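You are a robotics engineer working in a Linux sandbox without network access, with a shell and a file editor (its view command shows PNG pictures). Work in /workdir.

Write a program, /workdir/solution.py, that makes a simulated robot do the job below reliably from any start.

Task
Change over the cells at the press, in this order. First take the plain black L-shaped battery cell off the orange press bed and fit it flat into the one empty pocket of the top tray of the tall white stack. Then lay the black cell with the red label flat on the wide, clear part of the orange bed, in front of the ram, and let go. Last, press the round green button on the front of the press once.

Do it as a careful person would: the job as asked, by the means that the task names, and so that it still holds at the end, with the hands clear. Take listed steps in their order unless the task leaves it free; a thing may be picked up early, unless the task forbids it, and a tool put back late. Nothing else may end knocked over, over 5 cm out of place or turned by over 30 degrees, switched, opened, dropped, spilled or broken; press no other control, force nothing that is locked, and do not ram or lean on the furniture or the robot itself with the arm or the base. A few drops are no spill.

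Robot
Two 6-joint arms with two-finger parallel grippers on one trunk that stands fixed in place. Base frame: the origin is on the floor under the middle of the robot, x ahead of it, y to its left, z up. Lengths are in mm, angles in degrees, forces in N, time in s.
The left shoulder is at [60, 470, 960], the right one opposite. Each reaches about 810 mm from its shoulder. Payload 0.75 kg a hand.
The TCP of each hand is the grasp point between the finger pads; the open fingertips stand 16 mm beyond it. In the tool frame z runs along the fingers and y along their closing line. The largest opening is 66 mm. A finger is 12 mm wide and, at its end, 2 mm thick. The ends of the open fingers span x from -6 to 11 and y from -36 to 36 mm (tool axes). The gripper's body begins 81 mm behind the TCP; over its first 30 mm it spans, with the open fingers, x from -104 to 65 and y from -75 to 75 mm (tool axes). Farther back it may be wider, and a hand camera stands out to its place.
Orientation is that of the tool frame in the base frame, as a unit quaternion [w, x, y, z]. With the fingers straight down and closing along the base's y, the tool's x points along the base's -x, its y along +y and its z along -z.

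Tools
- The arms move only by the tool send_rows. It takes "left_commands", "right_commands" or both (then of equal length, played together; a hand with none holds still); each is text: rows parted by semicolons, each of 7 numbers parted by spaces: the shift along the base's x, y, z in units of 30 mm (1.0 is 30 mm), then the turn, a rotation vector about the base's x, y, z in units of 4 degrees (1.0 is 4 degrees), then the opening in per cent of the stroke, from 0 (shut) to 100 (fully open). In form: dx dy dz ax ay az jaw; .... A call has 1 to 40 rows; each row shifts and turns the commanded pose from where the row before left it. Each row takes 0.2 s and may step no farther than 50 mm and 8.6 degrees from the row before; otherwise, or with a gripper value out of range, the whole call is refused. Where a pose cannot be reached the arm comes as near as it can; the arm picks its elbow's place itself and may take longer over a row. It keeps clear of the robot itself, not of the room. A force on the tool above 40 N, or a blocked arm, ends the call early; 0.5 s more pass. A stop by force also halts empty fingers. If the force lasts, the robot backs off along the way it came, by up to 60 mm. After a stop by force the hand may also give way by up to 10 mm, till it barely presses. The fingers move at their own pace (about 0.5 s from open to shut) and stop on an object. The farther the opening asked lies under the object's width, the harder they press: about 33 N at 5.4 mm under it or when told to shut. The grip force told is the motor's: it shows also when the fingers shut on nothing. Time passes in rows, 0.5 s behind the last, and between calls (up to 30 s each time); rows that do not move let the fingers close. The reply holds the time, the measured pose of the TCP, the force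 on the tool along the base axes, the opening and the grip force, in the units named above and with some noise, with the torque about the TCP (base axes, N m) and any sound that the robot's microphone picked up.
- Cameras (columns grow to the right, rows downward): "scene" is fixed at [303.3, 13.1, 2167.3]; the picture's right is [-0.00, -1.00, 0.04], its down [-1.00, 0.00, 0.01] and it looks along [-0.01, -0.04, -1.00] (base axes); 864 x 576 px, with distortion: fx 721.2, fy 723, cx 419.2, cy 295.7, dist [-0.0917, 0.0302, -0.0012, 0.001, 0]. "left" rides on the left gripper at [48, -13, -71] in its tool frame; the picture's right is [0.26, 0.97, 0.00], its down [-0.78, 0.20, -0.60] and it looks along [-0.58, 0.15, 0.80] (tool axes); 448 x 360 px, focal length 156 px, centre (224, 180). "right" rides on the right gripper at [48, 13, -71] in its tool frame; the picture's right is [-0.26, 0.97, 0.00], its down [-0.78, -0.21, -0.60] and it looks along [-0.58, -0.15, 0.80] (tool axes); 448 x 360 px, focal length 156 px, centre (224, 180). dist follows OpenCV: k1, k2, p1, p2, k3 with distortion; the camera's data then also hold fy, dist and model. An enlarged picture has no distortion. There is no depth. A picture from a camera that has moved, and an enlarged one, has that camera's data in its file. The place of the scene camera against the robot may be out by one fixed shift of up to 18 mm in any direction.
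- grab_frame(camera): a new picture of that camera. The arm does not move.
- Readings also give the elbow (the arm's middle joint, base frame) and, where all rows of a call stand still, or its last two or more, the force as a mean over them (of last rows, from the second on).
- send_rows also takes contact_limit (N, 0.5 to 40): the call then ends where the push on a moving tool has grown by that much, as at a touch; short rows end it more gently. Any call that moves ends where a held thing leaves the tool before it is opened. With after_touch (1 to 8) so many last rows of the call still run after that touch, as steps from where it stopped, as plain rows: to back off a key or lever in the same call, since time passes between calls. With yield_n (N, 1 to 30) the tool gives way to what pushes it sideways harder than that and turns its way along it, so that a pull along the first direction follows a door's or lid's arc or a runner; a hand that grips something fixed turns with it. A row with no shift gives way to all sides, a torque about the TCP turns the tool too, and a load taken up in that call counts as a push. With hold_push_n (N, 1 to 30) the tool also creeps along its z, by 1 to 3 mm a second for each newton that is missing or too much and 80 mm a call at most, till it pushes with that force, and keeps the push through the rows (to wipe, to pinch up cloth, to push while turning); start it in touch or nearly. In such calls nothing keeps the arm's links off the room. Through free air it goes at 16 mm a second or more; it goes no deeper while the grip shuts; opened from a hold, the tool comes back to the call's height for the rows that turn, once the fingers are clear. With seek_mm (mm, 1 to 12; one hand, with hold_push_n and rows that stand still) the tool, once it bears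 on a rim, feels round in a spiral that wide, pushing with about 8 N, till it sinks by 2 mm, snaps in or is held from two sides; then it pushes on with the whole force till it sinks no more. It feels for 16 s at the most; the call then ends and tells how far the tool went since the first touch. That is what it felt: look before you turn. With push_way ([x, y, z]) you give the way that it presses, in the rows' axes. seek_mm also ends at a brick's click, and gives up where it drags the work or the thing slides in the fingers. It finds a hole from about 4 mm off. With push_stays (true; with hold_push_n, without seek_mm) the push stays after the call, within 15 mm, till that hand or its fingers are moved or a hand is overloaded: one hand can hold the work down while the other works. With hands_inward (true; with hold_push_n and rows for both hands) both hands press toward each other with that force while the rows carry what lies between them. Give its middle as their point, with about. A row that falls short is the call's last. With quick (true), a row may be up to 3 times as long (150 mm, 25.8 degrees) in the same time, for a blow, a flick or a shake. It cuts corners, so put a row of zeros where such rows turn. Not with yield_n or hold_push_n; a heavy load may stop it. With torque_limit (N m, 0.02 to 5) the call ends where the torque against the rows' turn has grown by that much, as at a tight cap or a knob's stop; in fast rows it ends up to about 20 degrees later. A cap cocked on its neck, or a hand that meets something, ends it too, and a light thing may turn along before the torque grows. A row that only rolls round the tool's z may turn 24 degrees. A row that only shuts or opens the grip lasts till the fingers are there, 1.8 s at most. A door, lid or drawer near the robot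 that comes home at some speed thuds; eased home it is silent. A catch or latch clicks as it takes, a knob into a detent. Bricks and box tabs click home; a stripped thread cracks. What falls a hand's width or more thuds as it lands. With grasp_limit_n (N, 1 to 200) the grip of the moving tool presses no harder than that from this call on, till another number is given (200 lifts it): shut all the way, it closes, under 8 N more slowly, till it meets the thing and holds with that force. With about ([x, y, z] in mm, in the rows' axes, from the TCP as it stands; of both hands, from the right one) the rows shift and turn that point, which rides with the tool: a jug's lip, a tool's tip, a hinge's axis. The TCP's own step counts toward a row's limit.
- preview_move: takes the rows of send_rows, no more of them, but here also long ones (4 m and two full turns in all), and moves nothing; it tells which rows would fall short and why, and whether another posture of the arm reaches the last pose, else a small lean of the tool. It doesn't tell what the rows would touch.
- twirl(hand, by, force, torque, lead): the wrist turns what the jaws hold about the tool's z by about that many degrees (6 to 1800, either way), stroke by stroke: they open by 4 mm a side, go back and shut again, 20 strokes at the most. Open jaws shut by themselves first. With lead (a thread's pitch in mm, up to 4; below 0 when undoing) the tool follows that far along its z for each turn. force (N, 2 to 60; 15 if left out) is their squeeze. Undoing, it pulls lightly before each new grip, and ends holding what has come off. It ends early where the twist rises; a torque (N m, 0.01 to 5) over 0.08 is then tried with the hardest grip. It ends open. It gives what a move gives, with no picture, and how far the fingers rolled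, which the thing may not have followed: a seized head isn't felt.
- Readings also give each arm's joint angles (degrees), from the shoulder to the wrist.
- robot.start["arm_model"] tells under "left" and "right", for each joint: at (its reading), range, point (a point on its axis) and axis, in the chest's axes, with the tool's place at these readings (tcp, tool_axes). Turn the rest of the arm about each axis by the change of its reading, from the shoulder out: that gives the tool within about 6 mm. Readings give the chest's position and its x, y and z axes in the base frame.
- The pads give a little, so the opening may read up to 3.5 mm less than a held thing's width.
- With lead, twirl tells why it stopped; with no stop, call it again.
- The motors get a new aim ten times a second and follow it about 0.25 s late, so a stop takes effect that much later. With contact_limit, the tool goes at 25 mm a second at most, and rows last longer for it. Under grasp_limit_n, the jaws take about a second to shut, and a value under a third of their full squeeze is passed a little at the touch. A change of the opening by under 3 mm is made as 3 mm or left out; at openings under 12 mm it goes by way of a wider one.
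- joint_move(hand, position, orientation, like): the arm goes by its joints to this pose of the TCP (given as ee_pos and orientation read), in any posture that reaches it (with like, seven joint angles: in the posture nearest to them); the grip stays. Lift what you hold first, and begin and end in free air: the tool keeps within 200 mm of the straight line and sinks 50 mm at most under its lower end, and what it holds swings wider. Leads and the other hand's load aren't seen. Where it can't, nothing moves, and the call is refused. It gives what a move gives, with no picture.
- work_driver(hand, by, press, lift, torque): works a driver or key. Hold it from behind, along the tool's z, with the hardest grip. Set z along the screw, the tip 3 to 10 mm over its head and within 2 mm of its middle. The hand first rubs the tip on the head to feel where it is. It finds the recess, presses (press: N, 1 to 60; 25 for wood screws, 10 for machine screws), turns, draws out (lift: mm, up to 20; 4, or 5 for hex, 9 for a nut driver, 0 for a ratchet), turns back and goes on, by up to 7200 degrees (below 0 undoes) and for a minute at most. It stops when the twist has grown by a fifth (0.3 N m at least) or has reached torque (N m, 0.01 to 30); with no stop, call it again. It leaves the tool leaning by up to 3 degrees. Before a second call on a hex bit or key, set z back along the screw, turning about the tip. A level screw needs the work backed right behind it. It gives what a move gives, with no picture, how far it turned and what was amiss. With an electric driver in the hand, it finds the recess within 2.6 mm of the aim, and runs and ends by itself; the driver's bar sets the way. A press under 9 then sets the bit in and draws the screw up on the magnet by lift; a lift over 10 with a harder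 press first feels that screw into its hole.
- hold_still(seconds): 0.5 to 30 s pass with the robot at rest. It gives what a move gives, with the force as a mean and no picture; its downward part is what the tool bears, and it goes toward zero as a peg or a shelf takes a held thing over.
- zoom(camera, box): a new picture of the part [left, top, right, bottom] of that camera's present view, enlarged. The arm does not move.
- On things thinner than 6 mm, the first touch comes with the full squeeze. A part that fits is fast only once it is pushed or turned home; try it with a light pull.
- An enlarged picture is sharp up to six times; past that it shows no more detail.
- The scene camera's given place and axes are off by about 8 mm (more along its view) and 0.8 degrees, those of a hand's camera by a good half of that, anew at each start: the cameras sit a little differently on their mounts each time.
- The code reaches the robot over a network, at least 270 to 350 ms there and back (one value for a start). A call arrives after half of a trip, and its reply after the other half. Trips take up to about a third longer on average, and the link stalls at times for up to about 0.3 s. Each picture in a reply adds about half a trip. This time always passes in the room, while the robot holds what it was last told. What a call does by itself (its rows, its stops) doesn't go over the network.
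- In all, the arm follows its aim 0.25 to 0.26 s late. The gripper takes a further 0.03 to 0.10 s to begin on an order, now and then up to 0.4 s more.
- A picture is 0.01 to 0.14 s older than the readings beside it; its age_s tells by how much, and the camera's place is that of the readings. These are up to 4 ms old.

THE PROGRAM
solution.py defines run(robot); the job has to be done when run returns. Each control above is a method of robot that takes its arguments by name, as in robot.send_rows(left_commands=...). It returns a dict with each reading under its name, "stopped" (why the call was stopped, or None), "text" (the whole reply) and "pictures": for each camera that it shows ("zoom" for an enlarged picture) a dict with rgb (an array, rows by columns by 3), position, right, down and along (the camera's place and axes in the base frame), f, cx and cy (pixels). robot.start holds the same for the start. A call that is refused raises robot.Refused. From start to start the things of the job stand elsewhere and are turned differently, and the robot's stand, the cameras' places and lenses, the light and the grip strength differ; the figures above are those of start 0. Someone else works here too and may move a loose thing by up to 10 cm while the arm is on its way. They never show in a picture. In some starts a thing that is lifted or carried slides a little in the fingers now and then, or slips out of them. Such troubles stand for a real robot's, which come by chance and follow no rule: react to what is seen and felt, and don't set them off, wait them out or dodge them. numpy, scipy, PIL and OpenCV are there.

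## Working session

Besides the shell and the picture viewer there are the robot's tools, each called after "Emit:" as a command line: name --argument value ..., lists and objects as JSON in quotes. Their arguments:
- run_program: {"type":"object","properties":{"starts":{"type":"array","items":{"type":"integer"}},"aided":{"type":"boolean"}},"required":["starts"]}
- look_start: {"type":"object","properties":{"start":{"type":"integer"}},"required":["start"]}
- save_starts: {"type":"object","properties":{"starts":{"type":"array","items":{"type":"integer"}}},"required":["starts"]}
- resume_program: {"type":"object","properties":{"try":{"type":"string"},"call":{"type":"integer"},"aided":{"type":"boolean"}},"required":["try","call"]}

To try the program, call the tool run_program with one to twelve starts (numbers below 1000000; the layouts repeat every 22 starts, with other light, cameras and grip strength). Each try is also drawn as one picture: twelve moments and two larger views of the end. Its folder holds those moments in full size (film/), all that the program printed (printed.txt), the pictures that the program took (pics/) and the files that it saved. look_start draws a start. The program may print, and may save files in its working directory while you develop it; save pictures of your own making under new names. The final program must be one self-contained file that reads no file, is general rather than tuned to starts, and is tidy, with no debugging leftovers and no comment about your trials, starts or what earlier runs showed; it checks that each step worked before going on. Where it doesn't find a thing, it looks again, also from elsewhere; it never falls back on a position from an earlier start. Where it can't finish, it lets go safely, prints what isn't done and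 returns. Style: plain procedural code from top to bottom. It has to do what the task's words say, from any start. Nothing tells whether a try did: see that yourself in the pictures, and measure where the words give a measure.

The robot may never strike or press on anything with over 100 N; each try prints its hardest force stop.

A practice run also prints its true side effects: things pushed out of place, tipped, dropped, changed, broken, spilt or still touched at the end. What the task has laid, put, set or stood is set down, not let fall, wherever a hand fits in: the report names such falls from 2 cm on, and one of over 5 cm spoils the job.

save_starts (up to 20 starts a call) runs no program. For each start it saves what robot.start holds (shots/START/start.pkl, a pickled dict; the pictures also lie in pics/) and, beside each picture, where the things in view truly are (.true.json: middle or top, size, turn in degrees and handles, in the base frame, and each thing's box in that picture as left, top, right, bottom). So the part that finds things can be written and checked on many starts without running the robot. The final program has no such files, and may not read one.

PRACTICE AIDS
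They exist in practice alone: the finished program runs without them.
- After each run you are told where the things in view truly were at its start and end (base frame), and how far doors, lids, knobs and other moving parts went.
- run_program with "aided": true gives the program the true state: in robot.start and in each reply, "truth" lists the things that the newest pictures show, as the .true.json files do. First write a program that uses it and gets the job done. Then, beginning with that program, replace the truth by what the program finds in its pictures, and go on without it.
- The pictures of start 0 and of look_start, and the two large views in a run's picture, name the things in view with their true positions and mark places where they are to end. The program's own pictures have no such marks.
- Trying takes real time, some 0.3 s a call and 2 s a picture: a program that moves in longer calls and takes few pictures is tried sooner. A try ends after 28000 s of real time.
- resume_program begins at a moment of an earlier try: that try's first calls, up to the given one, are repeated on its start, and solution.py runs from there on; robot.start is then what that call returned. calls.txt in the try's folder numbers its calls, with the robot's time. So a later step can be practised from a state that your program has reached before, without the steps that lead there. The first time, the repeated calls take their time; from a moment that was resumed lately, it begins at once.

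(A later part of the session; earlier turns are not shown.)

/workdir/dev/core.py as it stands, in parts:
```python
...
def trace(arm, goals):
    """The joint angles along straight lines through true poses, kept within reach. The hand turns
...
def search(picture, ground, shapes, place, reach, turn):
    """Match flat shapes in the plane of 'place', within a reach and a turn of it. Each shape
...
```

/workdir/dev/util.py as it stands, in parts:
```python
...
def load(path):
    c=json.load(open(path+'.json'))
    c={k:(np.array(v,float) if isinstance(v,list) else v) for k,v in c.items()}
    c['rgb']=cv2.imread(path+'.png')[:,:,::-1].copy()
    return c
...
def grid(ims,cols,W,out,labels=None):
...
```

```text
truly, at the start (base frame, mm): battery cell middle [410.0, 39.0, 877.0], turned -115.0 degrees; red-flagged battery cell middle [390.0, -290.0, 762.0], turned -90.0 degrees; orange press bed top [425.0, 48.0, 875.0], turned -90.0 degrees; green press button middle [368.0, -60.0, 836.0], slid to -0.0 (shut 0.0, open 3.0); cell tabs middle [368.0, 219.0, 863.0], turned to 12.7 degrees (shut 0.0, open 20.0); battery cell middle [330.0, 249.0, 862.0], turned -89.0 degrees; cell tabs middle [431.0, -5.0, 878.0], turned to 18.0 degrees (shut 0.0, open 20.0); press ram middle [529.0, 0.0, 931.0], slid to 0.0 (shut 0.0, open 10.0); press power switch middle [348.0, -70.0, 789.0], turned to 22.0 degrees (shut -22.0, open 22.0); cell tray middle [426.0, 313.0, 861.0], turned -89.0 degrees; cell tabs middle [364.0, 343.0, 863.0], turned to 17.4 degrees (shut 0.0, open 20.0); cell tray middle [426.0, 313.0, 852.0], turned -89.0 degrees; battery cell middle [528.0, 253.0, 862.0], turned -89.0 degrees; cell tray middle [426.0, 313.0, 842.0], turned -89.0 degrees; battery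 cell middle [327.0, 372.0, 862.0], turned -89.0 degrees; cell tray middle [426.0, 313.0, 833.0], turned -89.0 degrees
truly, at the end (base frame, mm): battery cell middle [430.0, 250.0, 862.0], turned -88.0 degrees; top tray middle right pocket top [429.0, 251.0, 860.0], turned -89.0 degrees; red-flagged battery cell middle [426.0, 48.0, 877.0], turned -91.0 degrees; orange press bed top [425.0, 48.0, 875.0], turned -90.0 degrees; green press button middle [368.0, -60.0, 836.0], slid to -0.0 (shut 0.0, open 3.0); battery cell middle [326.0, 373.0, 862.0], turned -89.0 degrees; battery cell middle [425.0, 375.0, 862.0], turned -88.0 degrees; cell tabs middle [364.0, 343.0, 863.0], turned to 17.4 degrees (shut 0.0, open 20.0); cell tabs middle [463.0, 345.0, 863.0], turned to 17.3 degrees (shut 0.0, open 20.0); cell tray middle [426.0, 313.0, 861.0], turned -89.0 degrees; battery cell middle [524.0, 377.0, 862.0], turned -89.0 degrees; cell tray middle [426.0, 313.0, 852.0], turned -89.0 degrees; cell tray middle [426.0, 313.0, 842.0], turned -89.0 degrees; cell tray middle [426.0, 313.0, 833.0], turned -89.0 degrees; digital caliper middle [393.0, -390.0, 763.0], turned -167.0 degrees; cell tray middle [426.0, 313.0, 823.0], turned -89.0 degrees
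truly, parts that move: green press button slides from 0 (shut) to 3 (open) mm: -0 at the start, -0 to 3 on the way, -0 at the end; cell tabs turns from 0 (shut) to 20 (open) degrees: 12.7 at the start, 12.7 to 12.7 on the way, 12.7 at the end; cell tabs turns from 0 (shut) to 20 (open) degrees: 18 at the start, 18 to 18 on the way, 18 at the end; press ram slides from 0 (shut) to 10 (open) mm: 0 at the start, 0 to 0 on the way, 0 at the end; press power switch turns from -22 (shut) to 22 (open) degrees: 22 at the start, 22 to 22 on the way, 22 at the end; cell tabs turns from 0 (shut) to 20 (open) degrees: 17.4 at the start, 17.4 to 17.4 on the way, 17.4 at the end; cell tabs turns from 0 (shut) to 20 (open) degrees: -0 at the start, -0 to -0 on the way, -0 at the end; cell tabs turns from 0 (shut) to 20 (open) degrees: 17.4 at the start, 17.4 to 17.4 on the way, 17.4 at the end
Done.

start 107: the program ran to its end; ended at 264 s after 104 calls; force stops 0; side effects: none; picture: runs/064_start107/film.png
truly, at the start (base frame, mm): battery cell middle [425.0, 41.0, 877.0], turned -146.0 degrees; top tray middle right pocket top [429.0, 251.0, 860.0], turned -89.0 degrees; red-flagged battery cell middle [390.0, -290.0, 762.0], turned -90.0 degrees; orange press bed top [425.0, 48.0, 875.0], turned -90.0 degrees; green press button middle [368.0, -60.0, 836.0], slid to -0.0 (shut 0.0, open 3.0); cell tabs middle [368.0, 219.0, 863.0], turned to 12.7 degrees (shut 0.0, open 20.0); battery cell middle [330.0, 249.0, 862.0], turned -89.0 degrees; cell tabs middle [420.0, -7.0, 878.0], turned to 18.0 degrees (shut 0.0, open 20.0); cell tabs middle [364.0, 343.0, 863.0], turned to 17.4 degrees (shut 0.0, open 20.0); cell tray middle [426.0, 313.0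, 861.0], turned -89.0 degrees; cell tray middle [426.0, 313.0, 852.0], turned -89.0 degrees; battery cell middle [327.0, 373.0, 862.0], turned -88.0 degrees; cell tray middle [426.0, 313.0, 842.0], turned -89.0 degrees; press ram middle [529.0, 0.0, 931.0], slid to 0.0 (shut 0.0, open 10.0); battery cell middle [527.0, 253.0, 862.0], turned -89.0 degrees; cell tray middle [426.0, 313.0, 833.0], turned -89.0 degrees
truly, at the end (base frame, mm): battery cell middle [431.0, 250.0, 862.0], turned -88.0 degrees; top tray middle right pocket top [433.0, 249.0, 860.0], turned -88.0 degrees; red-flagged battery cell middle [425.0, 46.0, 877.0], turned -90.0 degrees; orange press bed top [425.0, 48.0, 875.0], turned -90.0 degrees; green press button middle [368.0, -60.0, 836.0], slid to -0.0 (shut 0.0, open 3.0); battery cell middle [329.0, 370.0, 862.0], turned -88.0 degrees; battery cell middle [428.0, 373.0, 862.0], turned -88.0 degrees; cell tabs middle [367.0, 341.0, 863.0], turned to 17.2 degrees (shut 0.0, open 20.0); cell tabs middle [466.0, 344.0, 863.0], turned to 17.2 degrees (shut 0.0, open 20.0); cell tray middle [430.0, 311.0, 861.0], turned -88.0 degrees; cell tray middle [429.0, 311.0, 852.0], turned -88.0 degrees; battery cell middle [529.0, 374.0, 862.0], turned -89.0 degrees; cell tray middle [428.0, 312.0, 842.0], turned -88.0 degrees; cell tray middle [427.0, 312.0, 833.0], turned -88.0 degrees; cell tray middle [426.0, 312.0, 823.0], turned -88.0 degrees; cell tray middle [426.0, 312.0, 814.0], turned -88.0 degrees
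truly, parts that move: green press button slides from 0 (shut) to 3 (open) mm: -0 at the start, -0 to 3 on the way, -0 at the end; cell tabs turns from 0 (shut) to 20 (open) degrees: 12.7 at the start, 12.7 to 12.7 on the way, 12.7 at the end; cell tabs turns from 0 (shut) to 20 (open) degrees: 18 at the start, 18 to 18 on the way, 18 at the end; cell tabs turns from 0 (shut) to 20 (open) degrees: 17.4 at the start, 17.4 to 17.4 on the way, 17.4 at the end; press ram slides from 0 (shut) to 10 (open) mm: 0 at the start, 0 to 0 on the way, 0 at the end; cell tabs turns from 0 (shut) to 20 (open) degrees: 17.4 at the start, 17.4 to 17.4 on the way, 17.4 at the end; press power switch turns from -22 (shut) to 22 (open) degrees: 22 at the start, 22 to 22 on the way, 22 at the end; cell tabs turns from 0 (shut) to 20 (open) degrees: 16.5 at the start, 16.5 to 16.5 on the way, 16.5 at the end
Done.
```

```bash
cd /workdir; cat dev/t29.py; python3 dev/t29.py 064; tail -22 runs/064_start104/calls.txt; ls runs/064_start104/pics | tail -16
```

```text
from util import *
import sys
ims=[];lab=[]
for d in sorted(sum([glob.glob(f'runs/{r}_*') for r in sys.argv[1:]],[]),key=lambda s:int(s.split('start')[-1])):
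    if not open(d+'/printed.txt').read().startswith('Done'): continue
    z=sorted(glob.glob(d+'/pics/*_zoom.png'))[-2:]
    ims.append(np.vstack([np.ascontiguousarray(cv2.imread(p)[::-1,::-1,::-1][70:290]) for p in z])); lab.append(d.split('start')[-1])
grid(ims,min(len(ims),12),110,'v/a.png',lab)
72 179.3 s zoom
73 180.5 s send_rows
74 180.8 s zoom
75 181.9 s send_rows
76 182.3 s zoom
77 183.4 s send_rows
78 183.8 s zoom
79 185.0 s send_rows
80 185.3 s zoom
81 186.6 s send_rows
82 186.9 s zoom
83 188.9 s send_rows
84 189.2 s zoom
85 198.2 s send_rows
86 204.8 s send_rows
87 211.9 s send_rows
88 212.9 s send_rows
89 213.3 s zoom
90 215.2 s send_rows
91 216.3 s send_rows
92 225.2 s send_rows
93 226.4 s send_rows
094_zoom.json
094_zoom.png
096_zoom.json
096_zoom.png
098_zoom.json
098_zoom.png
100_zoom.json
100_zoom.png
102_zoom.json
102_zoom.png
105_zoom.json
105_zoom.png
107_zoom.json
107_zoom.png
114_zoom.json
114_zoom.png
```

View /workdir/v/a.png

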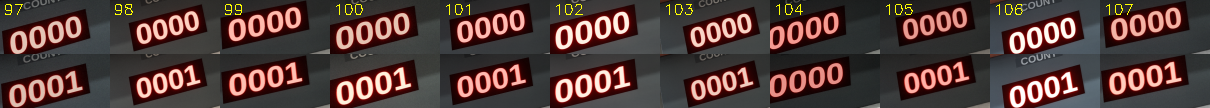

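```bash
cd /workdir; cat dev/t31.py; ls runs/064_start104/pics/*_zoom.png | tail -12; python3 - <<'EOF'
import sys; sys.path.insert(0,'dev')
from util import *
z=sorted(glob.glob('runs/064_start104/pics/*_zoom.png'))[-10:]
grid([cv2.imread(p)[...,::-1].copy() for p in z],5,300,'v/a.png',[p[-12:-9] for p in z])
EOF
tail -30 runs/064_start104/calls.txt
```

```text
from util import *
import sys, json
d=sys.argv[1]; ns=[int(x) for x in sys.argv[3:]]
ims=[];lab=[]
for n in ns:
    p=d+'/pics/%03d_zoom.png'%n
    ims.append(cv2.imread(p)[...,::-1].copy()); lab.append(str(n))
grid(ims,4,400,sys.argv[2],lab)
runs/064_start104/pics/081_zoom.png
runs/064_start104/pics/083_zoom.png
runs/064_start104/pics/088_zoom.png
runs/064_start104/pics/092_zoom.png
runs/064_start104/pics/094_zoom.png
runs/064_start104/pics/096_zoom.png
runs/064_start104/pics/098_zoom.png
runs/064_start104/pics/100_zoom.png
runs/064_start104/pics/102_zoom.png
runs/064_start104/pics/105_zoom.png
runs/064_start104/pics/107_zoom.png
runs/064_start104/pics/114_zoom.png
64 164.5 s send_rows
65 166.8 s send_rows
66 168.3 s send_rows
67 168.7 s zoom
68 176.4 s send_rows
69 177.4 s send_rows
70 177.7 s zoom
71 178.9 s send_rows
72 179.3 s zoom
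73 180.5 s send_rows
74 180.8 s zoom
75 181.9 s send_rows
76 182.3 s zoom
77 183.4 s send_rows
78 183.8 s zoom
79 185.0 s send_rows
80 185.3 s zoom
81 186.6 s send_rows
82 186.9 s zoom
83 188.9 s send_rows
84 189.2 s zoom
85 198.2 s send_rows
86 204.8 s send_rows
87 211.9 s send_rows
88 212.9 s send_rows
89 213.3 s zoom
90 215.2 s send_rows
91 216.3 s send_rows
92 225.2 s send_rows
93 226.4 s send_rows
```

View /workdir/v/a.png

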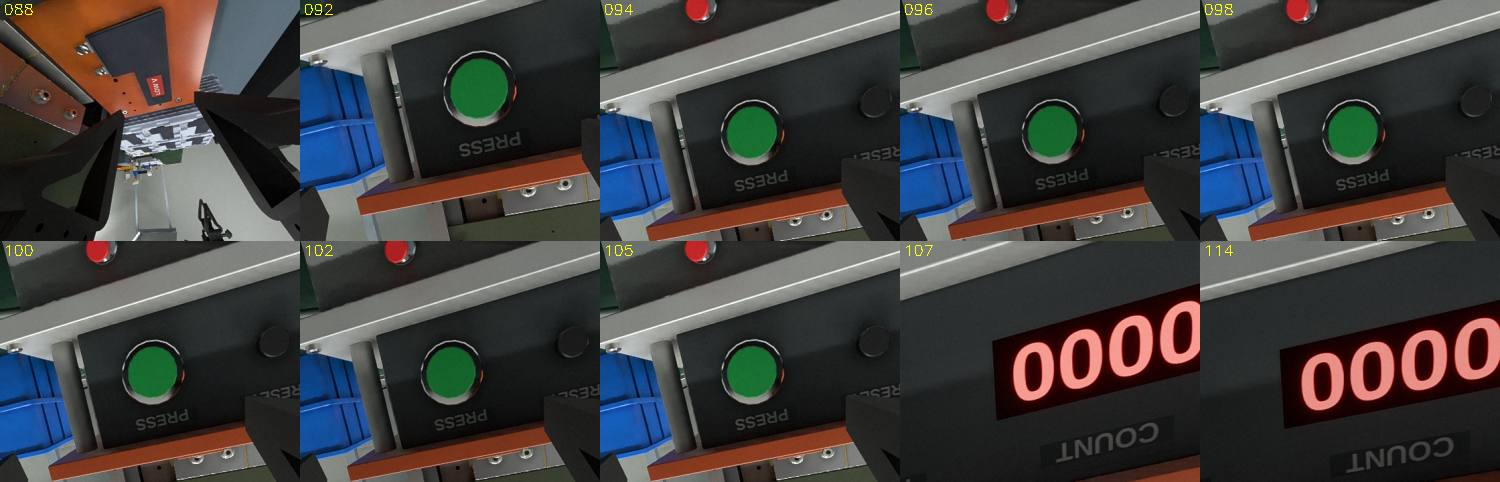

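```bash
cd /workdir; python3 - <<'EOF'
import json,glob,numpy as np
np.set_printoptions(precision=2,suppress=True)
for d in ('104','105'):
  for p in sorted(glob.glob(f'runs/064_start{d}/pics/*_zoom.json'))[-11:]:
    j=json.load(open(p)); print(p[-13:],np.array(j['position']),np.array(j['along']),np.array(j['right']),round(j['f']))
  print()
EOF
ls runs/064_start104/pics | tail -40 | tr '\n' ' '; tail -22 runs/064_start105/calls.txt
```

```text
083_zoom.json [389.5 -15.8 938.1] [ 0.22  0.86 -0.47] [-0.96  0.27  0.05] 156
088_zoom.json [390.3 -14.8 976.4] [ 0.22  0.86 -0.46] [-0.96  0.28  0.06] 156
092_zoom.json [188.  -34.9 843. ] [ 0.96 -0.2   0.22] [0.13 0.95 0.27] 574
094_zoom.json [187.9 -34.5 843.1] [ 0.96 -0.2   0.22] [0.13 0.95 0.27] 497
096_zoom.json [187.6 -33.7 843. ] [ 0.96 -0.19  0.22] [0.13 0.95 0.27] 493
098_zoom.json [187.6 -33.5 842.9] [ 0.96 -0.19  0.22] [0.13 0.95 0.27] 497
100_zoom.json [187.5 -33.4 842.9] [ 0.96 -0.19  0.22] [0.13 0.95 0.27] 494
102_zoom.json [187.5 -33.2 842.8] [ 0.96 -0.19  0.22] [0.13 0.95 0.27] 493
105_zoom.json [187.5 -33.  842.7] [ 0.96 -0.19  0.22] [0.13 0.95 0.27] 497
107_zoom.json [187.5 -32.  842.5] [ 0.96 -0.19  0.21] [0.13 0.95 0.28] 778
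114_zoom.json [199.6 -24.3 823.1] [ 0.96 -0.19  0.19] [0.14 0.95 0.26] 778

080_zoom.json [411.6 -31.5 967.6] [ 0.11  0.83 -0.55] [-0.97  0.22  0.13] 156
082_zoom.json [402.8 -36.4 950.5] [ 0.11  0.85 -0.51] [-0.96  0.22  0.15] 156
084_zoom.json [405.8 -35.5 947.8] [ 0.12  0.86 -0.5 ] [-0.97  0.21  0.14] 156
086_zoom.json [404.9 -36.9 945.8] [ 0.11  0.85 -0.51] [-0.96  0.22  0.16] 156
089_zoom.json [405.5 -33.7 946.6] [ 0.11  0.85 -0.52] [-0.96  0.22  0.15] 156
094_zoom.json [406.3 -32.4 982.5] [ 0.11  0.85 -0.51] [-0.97  0.22  0.15] 156
098_zoom.json [230.6 -53.9 837. ] [ 0.99 -0.14  0.08] [0.12 0.97 0.22] 476
100_zoom.json [258.1 -58.9 847.9] [ 0.99 -0.14  0.08] [0.12 0.97 0.22] 417
102_zoom.json [258.2 -59.  844.4] [ 0.99 -0.14  0.08] [0.12 0.97 0.22] 422
104_zoom.json [258.  -58.8 842.8] [ 0.99 -0.14  0.09] [0.12 0.97 0.21] 695
109_zoom.json [257.3 -59.8 844.3] [ 0.99 -0.14  0.08] [0.12 0.97 0.22] 693

056_zoom.json 056_zoom.png 060_zoom.json 060_zoom.png 063_zoom.json 063_zoom.png 065_zoom.json 065_zoom.png 068_zoom.json 068_zoom.png 070_zoom.json 070_zoom.png 072_zoom.json 072_zoom.png 079_zoom.json 079_zoom.png 081_zoom.json 081_zoom.png 083_zoom.json 083_zoom.png 088_zoom.json 088_zoom.png 092_zoom.json 092_zoom.png 094_zoom.json 094_zoom.png 096_zoom.json 096_zoom.png 098_zoom.json 098_zoom.png 100_zoom.json 100_zoom.png 102_zoom.json 102_zoom.png 105_zoom.json 105_zoom.png 107_zoom.json 107_zoom.png 114_zoom.json 114_zoom.png 68 166.4 s zoom
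69 169.2 s send_rows
70 171.5 s send_rows
71 173.6 s send_rows
72 173.9 s zoom
73 182.4 s send_rows
74 184.6 s send_rows
75 184.9 s zoom
76 187.4 s send_rows
77 187.7 s zoom
78 189.9 s send_rows
79 190.3 s zoom
80 192.3 s send_rows
81 192.7 s zoom
82 198.9 s send_rows
83 205.9 s send_rows
84 208.0 s send_rows
85 208.3 s zoom
86 210.3 s send_rows
87 212.8 s send_rows
88 221.8 s send_rows
89 223.1 s send_rows
```

View /workdir/runs/064_start104/film.png

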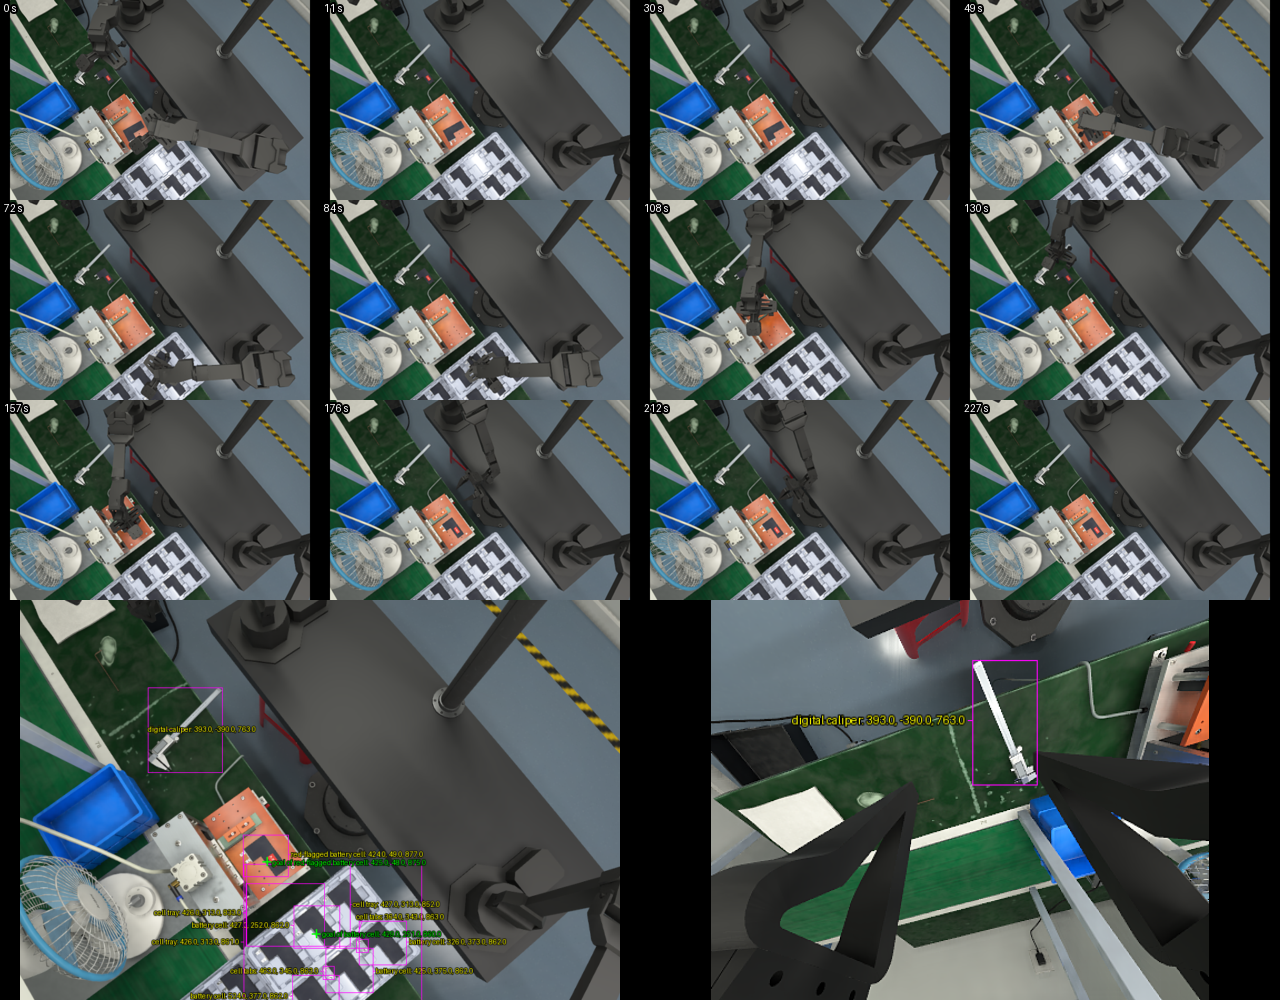

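```bash
cd /workdir; cat > solution.py <<'EOF'
def run(robot):
    print(robot.start['text'][:1800])
EOF
```

```text
(no output)
```

Emit:
resume_program --try "064_start104" --call 68 --aided true

```text
start 104: the program ran to its end; ended at 177 s after 0 calls; force stops 0; side effects: none; picture: runs/065_start104/film.png
truly, at the start (base frame, mm): battery cell middle [421.0, 62.0, 877.0], turned -7.0 degrees; top tray middle right pocket top [429.0, 251.0, 860.0], turned -89.0 degrees; red-flagged battery cell middle [390.0, -290.0, 762.0], turned -90.0 degrees; orange press bed top [425.0, 48.0, 875.0], turned -90.0 degrees; green press button middle [368.0, -60.0, 836.0], slid to -0.0 (shut 0.0, open 3.0); cell tabs middle [368.0, 219.0, 863.0], turned to 12.7 degrees (shut 0.0, open 20.0); cell tabs middle [456.0, 95.0, 878.0], turned to 18.0 degrees (shut 0.0, open 20.0); battery cell middle [330.0, 249.0, 862.0], turned -89.0 degrees; press ram middle [529.0, 0.0, 931.0], slid to 0.0 (shut 0.0, open 10.0); cell tray middle [426.0, 313.0, 861.0], turned -89.0 degrees; cell tabs middle [364.0, 343.0, 863.0], turned to 17.4 degrees (shut 0.0, open 20.0); cell tray middle [426.0, 313.0, 852.0], turned -89.0 degrees; battery cell middle [528.0, 253.0, 862.0], turned -89.0 degrees; cell tray middle [426.0, 313.0, 842.0], turned -89.0 degrees; battery cell middle [327.0, 372.0, 862.0], turned -89.0 degrees; cell tray middle [426.0, 313.0, 833.0], turned -89.0 degrees
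truly, at the end (base frame, mm): battery cell middle [427.0, 252.0, 862.0], turned -89.0 degrees; top tray middle right pocket top [429.0, 251.0, 860.0], turned -89.0 degrees; red-flagged battery cell middle [424.0, 49.0, 877.0], turned -90.0 degrees; orange press bed top [425.0, 48.0, 875.0], turned -90.0 degrees; green press button middle [368.0, -60.0, 836.0], slid to -0.0 (shut 0.0, open 3.0); press power switch middle [348.0, -70.0, 789.0], turned to 22.0 degrees (shut -22.0, open 22.0); counter reset button middle [371.0, -8.0, 836.0], slid to -0.0 (shut 0.0, open 2.0); cell tabs middle [462.0, 18.0, 876.0], turned to -0.3 degrees (shut 0.0, open 20.0); press ram middle [529.0, 0.0, 931.0], slid to 0.0 (shut 0.0, open 10.0); battery cell middle [326.0, 373.0, 862.0], turned -89.0 degrees; battery cell middle [425.0, 375.0, 862.0], turned -89.0 degrees; cell tabs middle [364.0, 343.0, 863.0], turned to 17.4 degrees (shut 0.0, open 20.0); cell tabs middle [367.0, 220.0, 863.0], turned to 12.7 degrees (shut 0.0, open 20.0); battery cell middle [329.0, 250.0, 862.0], turned -89.0 degrees; cell tabs middle [463.0, 345.0, 863.0], turned to 17.4 degrees (shut 0.0, open 20.0); cell tray middle [426.0, 313.0, 861.0], turned -89.0 degrees
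truly, parts that move: green press button slides from 0 (shut) to 3 (open) mm: -0 at the start, -0 to -0 on the way, -0 at the end; cell tabs turns from 0 (shut) to 20 (open) degrees: 12.7 at the start, 12.7 to 12.7 on the way, 12.7 at the end; cell tabs turns from 0 (shut) to 20 (open) degrees: 18 at the start, 18 to 18 on the way, 18 at the end; press ram slides from 0 (shut) to 10 (open) mm: 0 at the start, 0 to 0 on the way, 0 at the end; cell tabs turns from 0 (shut) to 20 (open) degrees: 17.4 at the start, 17.4 to 17.4 on the way, 17.4 at the end; cell tabs turns from 0 (shut) to 20 (open) degrees: 17.4 at the start, 17.4 to 17.4 on the way, 17.4 at the end; press power switch turns from -22 (shut) to 22 (open) degrees: 22 at the start, 22 to 22 on the way, 22 at the end; cell tabs turns from 0 (shut) to 20 (open) degrees: 16.5 at the start, 16.5 to 16.5 on the way, 16.5 at the end
clock: 176.4
left_ee_pos: [332.6, 548.6, 1077.5]
left_orientation: [0.013, 0.039, 0.999, 0.007]
left_contact_force: [-1.0, -0.3, 0.2]
left_moment: [0.0, 0.0, 0.0]
left_grip_width: 66.0
left_gripper_force: 0.0
left_joint angles: [-15.8, -15.4, 0.0, 103.0, -0.3, 90.6, -20.4]
left_elbow: [39.2, 464.1, 1265.1]
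right_ee_pos: [271.2, -52.5, 859.8]
right_orientation: [0.554, 0.025, 0.832, 0.003]
right_contact_force: [-0.7, -12.5, 5.0]
right_moment: [-0.13, -0.22, -0.36]
right_grip_width: 66.0
right_gripper_force: 0.0
right_joint angles: [86.4, 36.8, 0.0, 102.5, -76.3, 71.6, 138.7]
right_elbow: [74.2, -243.0, 1164.0]
right hand out of reach, approached as far as the arm can: row 33 (row 33: the arm would meet the robot's body; short by 5.0 mm and 0.0 degrees)
right joints allow a turn about the tool's z of: [30.0, 0.0]
chest position: [0.0, -0.0, 960.1]
chest axes: [[1.0, 0.0, 0.0], [0.0, 1.0, 0.0], [0.0, 0.0, 1.0]]
```

Emit:
resume_program --try "064_start104" --call 71 --aided true

```text
start 104: the program ran to its end; ended at 179 s after 0 calls; force stops 0; side effects: none; picture: runs/066_start104/film.png
truly, at the start (base frame, mm): battery cell middle [421.0, 62.0, 877.0], turned -7.0 degrees; top tray middle right pocket top [429.0, 251.0, 860.0], turned -89.0 degrees; red-flagged battery cell middle [390.0, -290.0, 762.0], turned -90.0 degrees; orange press bed top [425.0, 48.0, 875.0], turned -90.0 degrees; green press button middle [368.0, -60.0, 836.0], slid to -0.0 (shut 0.0, open 3.0); cell tabs middle [368.0, 219.0, 863.0], turned to 12.7 degrees (shut 0.0, open 20.0); cell tabs middle [456.0, 95.0, 878.0], turned to 18.0 degrees (shut 0.0, open 20.0); battery cell middle [330.0, 249.0, 862.0], turned -89.0 degrees; press ram middle [529.0, 0.0, 931.0], slid to 0.0 (shut 0.0, open 10.0); cell tray middle [426.0, 313.0, 861.0], turned -89.0 degrees; cell tabs middle [364.0, 343.0, 863.0], turned to 17.4 degrees (shut 0.0, open 20.0); cell tray middle [426.0, 313.0, 852.0], turned -89.0 degrees; battery cell middle [528.0, 253.0, 862.0],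 turned -89.0 degrees; cell tray middle [426.0, 313.0, 842.0], turned -89.0 degrees; battery cell middle [327.0, 372.0, 862.0], turned -89.0 degrees; cell tray middle [426.0, 313.0, 833.0], turned -89.0 degrees
truly, at the end (base frame, mm): battery cell middle [427.0, 252.0, 862.0], turned -89.0 degrees; top tray middle right pocket top [429.0, 251.0, 860.0], turned -89.0 degrees; red-flagged battery cell middle [424.0, 49.0, 877.0], turned -90.0 degrees; orange press bed top [425.0, 48.0, 875.0], turned -90.0 degrees; green press button middle [368.0, -60.0, 836.0], slid to -0.0 (shut 0.0, open 3.0); press power switch middle [348.0, -70.0, 789.0], turned to 22.0 degrees (shut -22.0, open 22.0); counter reset button middle [371.0, -8.0, 836.0], slid to -0.0 (shut 0.0, open 2.0); cell tabs middle [462.0, 18.0, 876.0], turned to -0.3 degrees (shut 0.0, open 20.0); press ram middle [529.0, 0.0, 931.0], slid to 0.0 (shut 0.0, open 10.0); battery cell middle [326.0, 373.0, 862.0], turned -89.0 degrees; battery cell middle [425.0, 375.0, 862.0], turned -89.0 degrees; cell tabs middle [364.0, 343.0, 863.0], turned to 17.4 degrees (shut 0.0, open 20.0); cell tabs middle [367.0, 220.0, 863.0], turned to 12.7 degrees (shut 0.0, open 20.0); battery cell middle [329.0, 250.0, 862.0], turned -89.0 degrees; cell tabs middle [463.0, 345.0, 863.0], turned to 17.4 degrees (shut 0.0, open 20.0); cell tray middle [426.0, 313.0, 861.0], turned -89.0 degrees
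truly, parts that move: green press button slides from 0 (shut) to 3 (open) mm: -0 at the start, -0 to -0 on the way, -0 at the end; cell tabs turns from 0 (shut) to 20 (open) degrees: 12.7 at the start, 12.7 to 12.7 on the way, 12.7 at the end; cell tabs turns from 0 (shut) to 20 (open) degrees: 18 at the start, 18 to 18 on the way, 18 at the end; press ram slides from 0 (shut) to 10 (open) mm: 0 at the start, 0 to 0 on the way, 0 at the end; cell tabs turns from 0 (shut) to 20 (open) degrees: 17.4 at the start, 17.4 to 17.4 on the way, 17.4 at the end; press power switch turns from -22 (shut) to 22 (open) degrees: 22 at the start, 22 to 22 on the way, 22 at the end; cell tabs turns from 0 (shut) to 20 (open) degrees: -0.3 at the start, -0.3 to -0.3 on the way, -0.3 at the end; cell tabs turns from 0 (shut) to 20 (open) degrees: 17.4 at the start, 17.4 to 17.4 on the way, 17.4 at the end
clock: 178.9
left_ee_pos: [332.6, 548.6, 1077.5]
left_orientation: [0.013, 0.039, 0.999, 0.007]
left_contact_force: [-1.0, -0.3, 0.2]
left_moment: [0.0, 0.0, 0.0]
left_grip_width: 66.0
left_gripper_force: 0.0
left_joint angles: [-15.8, -15.4, 0.0, 103.0, -0.3, 90.6, -20.4]
left_elbow: [39.2, 464.1, 1265.1]
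right_ee_pos: [271.1, -51.8, 859.9]
right_orientation: [0.554, 0.026, 0.832, 0.004]
right_contact_force: [-0.5, -9.8, 4.6]
right_moment: [-0.11, -0.18, -0.32]
right_grip_width: 66.0
right_gripper_force: 0.0
right_joint angles: [86.4, 36.9, 0.0, 102.4, -76.3, 71.5, 138.7]
right_elbow: [74.2, -243.0, 1164.0]
right hand out of reach, approached as far as the arm can: row 1 (row 1: the arm would meet the robot's body; short by 24.0 mm and 1.0 degrees)
right joints allow a turn about the tool's z of: [30.0, 0.0]
chest position: [0.0, -0.0, 960.1]
chest axes: [[1.0, 0.0, 0.0], [0.0, 1.0, 0.0], [0.0, 0.0, 1.0]]
```

```bash
cd /workdir; cat > solution.py <<'EOF'
import numpy as np, re
from scipy.spatial.transform import Rotation as R
def run(robot):
    s = robot.start
    p = np.array(s['right_ee_pos']); q = R.from_quat(np.roll(s['right_orientation'], -1))
    out = []
    first = True
    for y in (-60,):
      for lean in (18, 23, 28, 33, 38):
        line = []
        for x in (250, 270, 290, 310, 330, 350):
            goal = R.from_rotvec([0, 90 + lean, 0], degrees=True)
            turn = (goal * q.inv()).as_rotvec(degrees=True)
            rows = [[0, 0, 100 / 30, 0, 0, 0], [(x - p[0]) / 30, (y - p[1]) / 30, (900 - p[2] - 100) / 30, *(turn / 4)]] + [[0, 0, -4 / 30, 0, 0, 0]] * 38
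            r = robot.preview_move(right_commands=';'.join(' '.join('%.4f' % v for v in row) + ' 100' for row in rows))
            if first: out.append(r['text'][:900]); first = False
            m = re.search(r'row (\d+)', r['text'])
            line.append('%d:%s' % (x, (900 - 4 * (int(m.group(1)) - 2)) if m else '-') + ('b' if 'body' in r['text'] else ''))
        out.append('y %d lean %d ' % (y, lean) + ' '.join(line))
    print('\n'.join(out))
EOF
```

```text
(no output)
```

Emit:
resume_program --try "064_start104" --call 68 --aided true

```text
start 104: the program ran to its end; ended at 186 s after 30 calls; force stops 0; side effects: none; picture: runs/067_start104/film.png
truly, at the start (base frame, mm): battery cell middle [421.0, 62.0, 877.0], turned -7.0 degrees; top tray middle right pocket top [429.0, 251.0, 860.0], turned -89.0 degrees; red-flagged battery cell middle [390.0, -290.0, 762.0], turned -90.0 degrees; orange press bed top [425.0, 48.0, 875.0], turned -90.0 degrees; green press button middle [368.0, -60.0, 836.0], slid to -0.0 (shut 0.0, open 3.0); cell tabs middle [368.0, 219.0, 863.0], turned to 12.7 degrees (shut 0.0, open 20.0); cell tabs middle [456.0, 95.0, 878.0], turned to 18.0 degrees (shut 0.0, open 20.0); battery cell middle [330.0, 249.0, 862.0], turned -89.0 degrees; press ram middle [529.0, 0.0, 931.0], slid to 0.0 (shut 0.0, open 10.0); cell tray middle [426.0, 313.0, 861.0], turned -89.0 degrees; cell tabs middle [364.0, 343.0, 863.0], turned to 17.4 degrees (shut 0.0, open 20.0); cell tray middle [426.0, 313.0, 852.0], turned -89.0 degrees; battery cell middle [528.0, 253.0, 862.0], turned -89.0 degrees; cell tray middle [426.0, 313.0, 842.0], turned -89.0 degrees; battery cell middle [327.0, 372.0, 862.0], turned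 -89.0 degrees; cell tray middle [426.0, 313.0, 833.0], turned -89.0 degrees
truly, at the end (base frame, mm): battery cell middle [427.0, 252.0, 862.0], turned -89.0 degrees; top tray middle right pocket top [429.0, 251.0, 860.0], turned -89.0 degrees; red-flagged battery cell middle [424.0, 49.0, 877.0], turned -90.0 degrees; orange press bed top [425.0, 48.0, 875.0], turned -90.0 degrees; green press button middle [368.0, -60.0, 836.0], slid to -0.0 (shut 0.0, open 3.0); press power switch middle [348.0, -70.0, 789.0], turned to 22.0 degrees (shut -22.0, open 22.0); counter reset button middle [371.0, -8.0, 836.0], slid to -0.0 (shut 0.0, open 2.0); cell tabs middle [462.0, 18.0, 876.0], turned to -0.3 degrees (shut 0.0, open 20.0); press ram middle [529.0, 0.0, 931.0], slid to 0.0 (shut 0.0, open 10.0); battery cell middle [326.0, 373.0, 862.0], turned -89.0 degrees; battery cell middle [425.0, 375.0, 862.0], turned -89.0 degrees; cell tabs middle [364.0, 343.0, 863.0], turned to 17.4 degrees (shut 0.0, open 20.0); cell tabs middle [367.0, 220.0, 863.0], turned to 12.7 degrees (shut 0.0, open 20.0); battery cell middle [329.0, 250.0, 862.0], turned -89.0 degrees; cell tabs middle [463.0, 345.0, 863.0], turned to 17.4 degrees (shut 0.0, open 20.0); cell tray middle [426.0, 313.0, 861.0], turned -89.0 degrees
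truly, parts that move: green press button slides from 0 (shut) to 3 (open) mm: -0 at the start, -0 to -0 on the way, -0 at the end; cell tabs turns from 0 (shut) to 20 (open) degrees: 12.7 at the start, 12.7 to 12.7 on the way, 12.7 at the end; cell tabs turns from 0 (shut) to 20 (open) degrees: 18 at the start, 18 to 18 on the way, 18 at the end; press ram slides from 0 (shut) to 10 (open) mm: 0 at the start, 0 to 0 on the way, 0 at the end; cell tabs turns from 0 (shut) to 20 (open) degrees: 17.4 at the start, 17.4 to 17.4 on the way, 17.4 at the end; press power switch turns from -22 (shut) to 22 (open) degrees: 22 at the start, 22 to 22 on the way, 22 at the end; cell tabs turns from 0 (shut) to 20 (open) degrees: -0.3 at the start, -0.3 to -0.3 on the way, -0.3 at the end; cell tabs turns from 0 (shut) to 20 (open) degrees: 17.4 at the start, 17.4 to 17.4 on the way, 17.4 at the end
right hand would fall short: row 11, 12, 13, 14, 15, 16, 17, 18, 19, 20, 21, 22, 23, 24, 25, 26, 27, 28, 29, 30, 31, 32, 33, 34, 35, 36, 37, 38, 39, 40 (row 11: the arm would meet the robot's body; short by 4.0 mm and 0.0 degrees; no clear posture reaches the last pose from here)
y -60 lean 18 250:864b 270:864b 290:824b 310:824b 330:820b 350:808b
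y -60 lean 23 250:852b 270:852b 290:808b 310:808b 330:804b 350:792b
y -60 lean 28 250:844b 270:844b 290:796b 310:796b 330:792b 350:772b
y -60 lean 33 250:836b 270:836b 290:784b 310:784b 330:776b 350:752b
y -60 lean 38 250:828b 270:828b 290:772b 310:772b 330:756b 350:-
```

```bash
cd /workdir; python3 - <<'EOF'
import glob,re,numpy as np
np.set_printoptions(precision=1,suppress=True)
A=[]
for p in sorted(glob.glob('runs/0[2-6]*/trace.txt')):
    for l in open(p):
        if 'measure_button' in l:
            m=re.search(r'\[(.*?)\]',l)
            if m: A.append([float(x) for x in m.group(1).split()])
            break
A=np.array(A); print(len(A),A.mean(0),A.std(0),A.min(0),A.max(0))
EOF
cat runs/064_start106/calls.txt | tr '\n' ';' | sed 's/ s send_rows/ m/g; s/ s zoom/ z/g'; echo; ls runs/064_start106/pics | grep png | tr '\n' ' '
```

```text
74 [-0.3 -1.3 -0.8] [8.5 9.3 4.8] [-12.7 -13.1 -13.2] [14.9 17.9 13.2]
1 5.5 m;2 11.0 m;3 11.4 z;4 11.9 z;5 17.7 m;6 18.0 z;7 23.3 m;8 23.7 z;9 30.5 m;10 30.8 z;11 41.2 m;12 41.5 z;13 47.1 m;14 47.5 z;15 50.0 m;16 50.3 z;17 52.6 m;18 53.0 z;19 54.5 m;20 54.9 z;21 57.3 m;22 59.0 m;23 59.3 z;24 67.9 m;25 68.2 z;26 70.5 m;27 70.8 z;28 73.1 m;29 73.4 z;30 75.8 m;31 76.1 z;32 78.3 m;33 80.0 m;34 82.3 m;35 87.2 m;36 87.6 z;37 90.1 m;38 90.5 z;39 92.8 m;40 93.1 z;41 95.5 m;42 95.8 z;43 98.1 m;44 98.4 z;45 100.7 m;46 101.1 z;47 102.8 m;48 105.0 m;49 107.1 m;50 107.4 z;51 115.9 m;52 124.6 m;53 125.0 z;54 128.8 m;55 129.2 z;56 138.4 m;57 139.7 m;58 140.0 z;59 147.9 m;60 148.3 z;61 153.8 m;62 154.1 z;63 156.4 m;64 156.7 z;65 158.9 m;66 159.3 z;67 161.5 m;68 161.8 z;69 164.1 m;70 165.7 m;71 167.9 m;72 169.5 m;73 171.8 m;74 173.5 m;75 173.8 z;76 177.2 m;77 177.5 z;78 179.8 m;79 180.1 z;80 182.4 m;81 182.7 z;82 185.1 m;83 185.5 z;84 187.7 m;85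 189.9 m;86 192.1 m;87 198.4 m;88 198.8 z;89 201.1 m;90 201.4 z;91 204.0 m;92 205.6 m;93 207.9 m;94 209.5 m;95 218.4 m;96 220.9 m;97 221.2 z;98 231.5 m;99 232.7 m;100 233.1 z;101 241.3 m;102 243.6 m;103 243.9 z;104 246.2 m;105 246.5 z;106 248.8 m;107 249.1 z;108 251.2 m;109 251.5 z;110 257.6 m;111 264.4 m;112 266.5 m;113 266.8 z;114 269.7 m;115 272.1 m;116 281.1 m;117 282.2 m;
000_left.png 000_right.png 000_scene.png 005_zoom.png 006_zoom.png 009_zoom.png 012_zoom.png 015_zoom.png 018_zoom.png 021_zoom.png 023_zoom.png 026_zoom.png 028_zoom.png 032_zoom.png 035_zoom.png 037_zoom.png 040_zoom.png 042_zoom.png 049_zoom.png 051_zoom.png 054_zoom.png 056_zoom.png 059_zoom.png 061_zoom.png 066_zoom.png 071_zoom.png 073_zoom.png 077_zoom.png 080_zoom.png 082_zoom.png 085_zoom.png 087_zoom.png 089_zoom.png 097_zoom.png 100_zoom.png 102_zoom.png 104_zoom.png 106_zoom.png 113_zoom.png 115_zoom.png 124_zoom.png 128_zoom.png 131_zoom.png 134_zoom.png 136_zoom.png 138_zoom.png 143_zoom.png 
```

View /workdir/runs/064_start106/film.png

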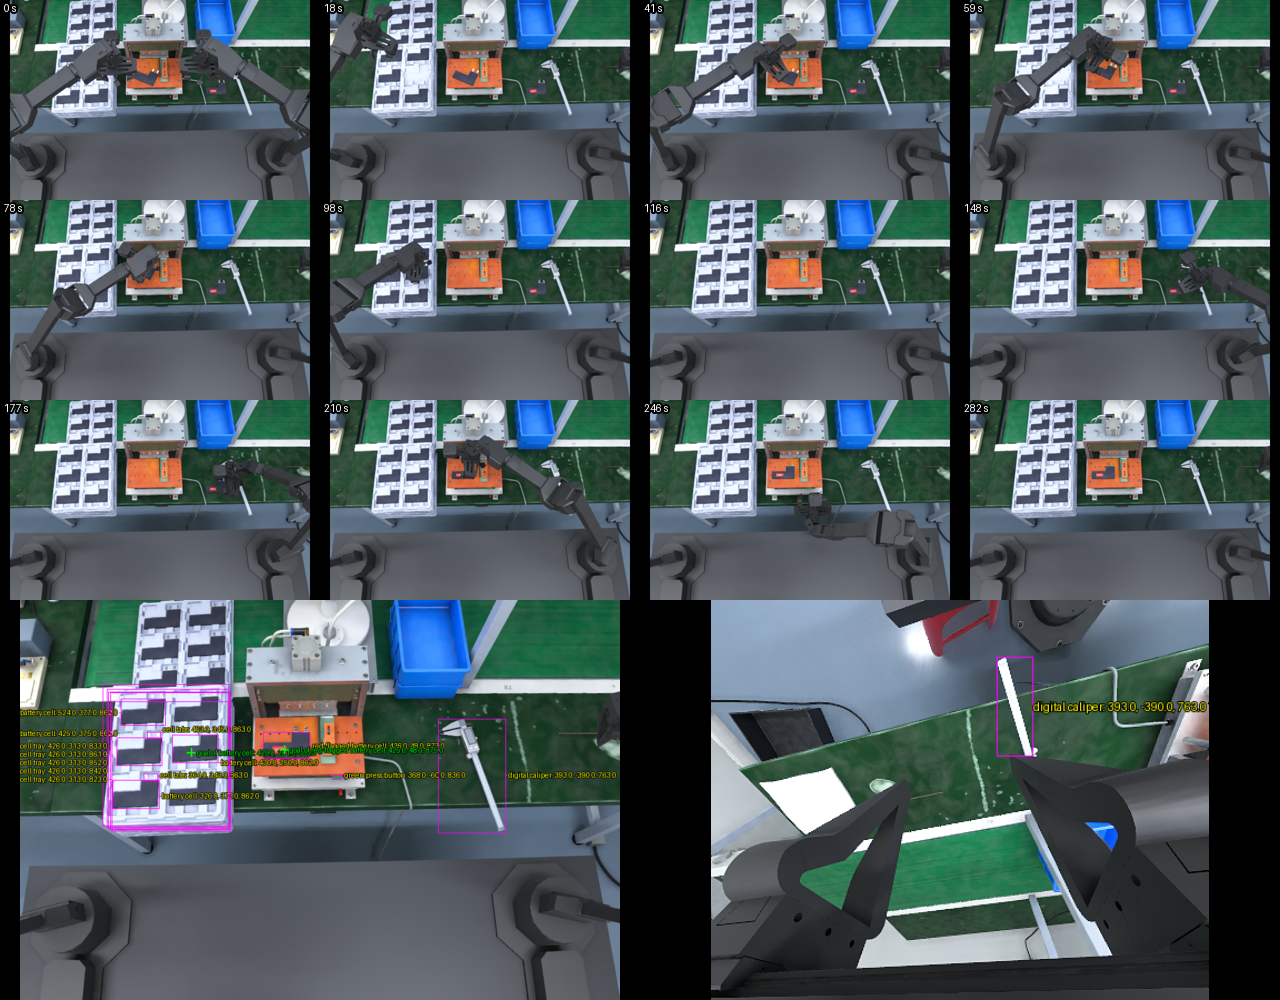

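```bash
cd /workdir; python3 dev/t31.py runs/064_start106 v/a.png 15 18 21 23 26 28 32 35; cat > solution.py <<'EOF'
def run(robot):
    print('\n'.join(l for l in robot.start['text'].split('\n') if not l.startswith(('right', 'chest'))))
EOF
```

```text
(no output)
```

View /workdir/v/a.png

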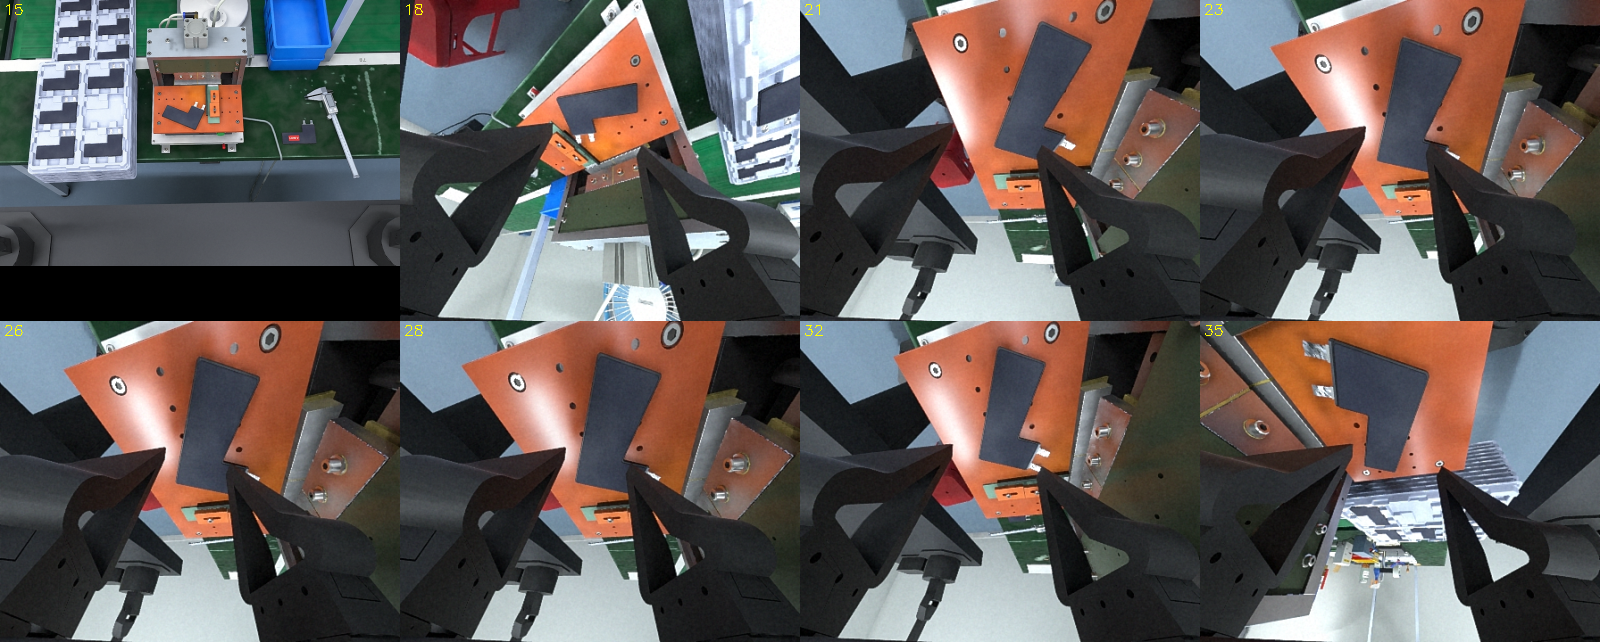

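Emit:
resume_program --try "064_start106" --call 19 --aided true

```text
start 106: the program ran to its end; ended at 55 s after 0 calls; force stops 1, the hardest at 40 N; side effects: none; picture: runs/068_start106/film.png
truly, at the start (base frame, mm): battery cell middle [410.0, 39.0, 877.0], turned -115.0 degrees; red-flagged battery cell middle [390.0, -290.0, 762.0], turned -90.0 degrees; orange press bed top [425.0, 48.0, 875.0], turned -90.0 degrees; green press button middle [368.0, -60.0, 836.0], slid to -0.0 (shut 0.0, open 3.0); cell tabs middle [368.0, 219.0, 863.0], turned to 12.7 degrees (shut 0.0, open 20.0); battery cell middle [330.0, 249.0, 862.0], turned -89.0 degrees; cell tabs middle [431.0, -5.0, 878.0], turned to 18.0 degrees (shut 0.0, open 20.0); press ram middle [529.0, 0.0, 931.0], slid to 0.0 (shut 0.0, open 10.0); press power switch middle [348.0, -70.0, 789.0], turned to 22.0 degrees (shut -22.0, open 22.0); cell tray middle [426.0, 313.0, 861.0], turned -89.0 degrees; cell tabs middle [364.0, 343.0, 863.0], turned to 17.4 degrees (shut 0.0, open 20.0); cell tray middle [426.0, 313.0, 852.0], turned -89.0 degrees; battery cell middle [528.0, 253.0, 862.0], turned -89.0 degrees; cell tray middle [426.0, 313.0, 842.0], turned -89.0 degrees; battery cell middle [327.0, 372.0, 862.0], turned -89.0 degrees; cell tray middle [426.0, 313.0, 833.0], turned -89.0 degrees
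truly, at the end (base frame, mm): battery cell middle [439.0, 48.0, 877.0], turned -117.0 degrees; red-flagged battery cell middle [390.0, -290.0, 762.0], turned -90.0 degrees; orange press bed top [425.0, 48.0, 875.0], turned -90.0 degrees; green press button middle [368.0, -60.0, 836.0], slid to -0.0 (shut 0.0, open 3.0); cell tabs middle [458.0, 4.0, 878.0], turned to 17.6 degrees (shut 0.0, open 20.0); press ram middle [529.0, 0.0, 931.0], slid to 0.0 (shut 0.0, open 10.0); press power switch middle [348.0, -70.0, 789.0], turned to 22.0 degrees (shut -22.0, open 22.0); cell tabs middle [368.0, 219.0, 863.0], turned to 12.7 degrees (shut 0.0, open 20.0); battery cell middle [330.0, 249.0, 862.0], turned -89.0 degrees; battery cell middle [528.0, 253.0, 862.0], turned -89.0 degrees; cell tabs middle [565.0, 223.0, 863.0], turned to 16.5 degrees (shut 0.0, open 20.0); cell tray middle [426.0, 313.0, 861.0], turned -89.0 degrees; cell tray middle [426.0, 313.0, 852.0], turned -89.0 degrees; cell tray middle [426.0, 313.0, 842.0], turned -89.0 degrees; cell tray middle [426.0, 313.0, 833.0], turned -89.0 degrees; cell tray middle [426.0, 313.0, 823.0], turned -89.0 degrees
truly, parts that move: green press button slides from 0 (shut) to 3 (open) mm: -0 at the start, -0 to -0 on the way, -0 at the end; cell tabs turns from 0 (shut) to 20 (open) degrees: 12.7 at the start, 12.7 to 12.7 on the way, 12.7 at the end; cell tabs turns from 0 (shut) to 20 (open) degrees: 18 at the start, 18 to 18 on the way, 18 at the end; press ram slides from 0 (shut) to 10 (open) mm: 0 at the start, 0 to 0 on the way, 0 at the end; press power switch turns from -22 (shut) to 22 (open) degrees: 22 at the start, 22 to 22 on the way, 22 at the end; cell tabs turns from 0 (shut) to 20 (open) degrees: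 17.4 at the start, 17.4 to 17.4 on the way, 17.4 at the end; cell tabs turns from 0 (shut) to 20 (open) degrees: -0 at the start, -0 to -0 on the way, -0 at the end; cell tabs turns from 0 (shut) to 20 (open) degrees: 17.4 at the start, 17.4 to 17.4 on the way, 17.4 at the end
clock: 54.5
left_ee_pos: [421.3, 51.7, 907.5]
left_orientation: [0.032, 0.856, 0.508, -0.088]
left_contact_force: [-9.9, 9.2, -3.1]
left_moment: [-0.22, -0.18, 0.11]
left_grip_width: 48.0
left_gripper_force: 0.1
left_joint angles: [45.4, 43.4, 0.0, 52.9, 10.7, 82.7, -74.6]
left_elbow: [235.0, 291.9, 1137.0]
left joints allow a turn about the tool's z of: [100.0, -250.0]
stops so far: 1, the hardest at 40 N
stopped in row 3 (left hand): the force on the tool passed its limit at 40 N (the readings are from after the stop); the commanded pose is now the measured one
```

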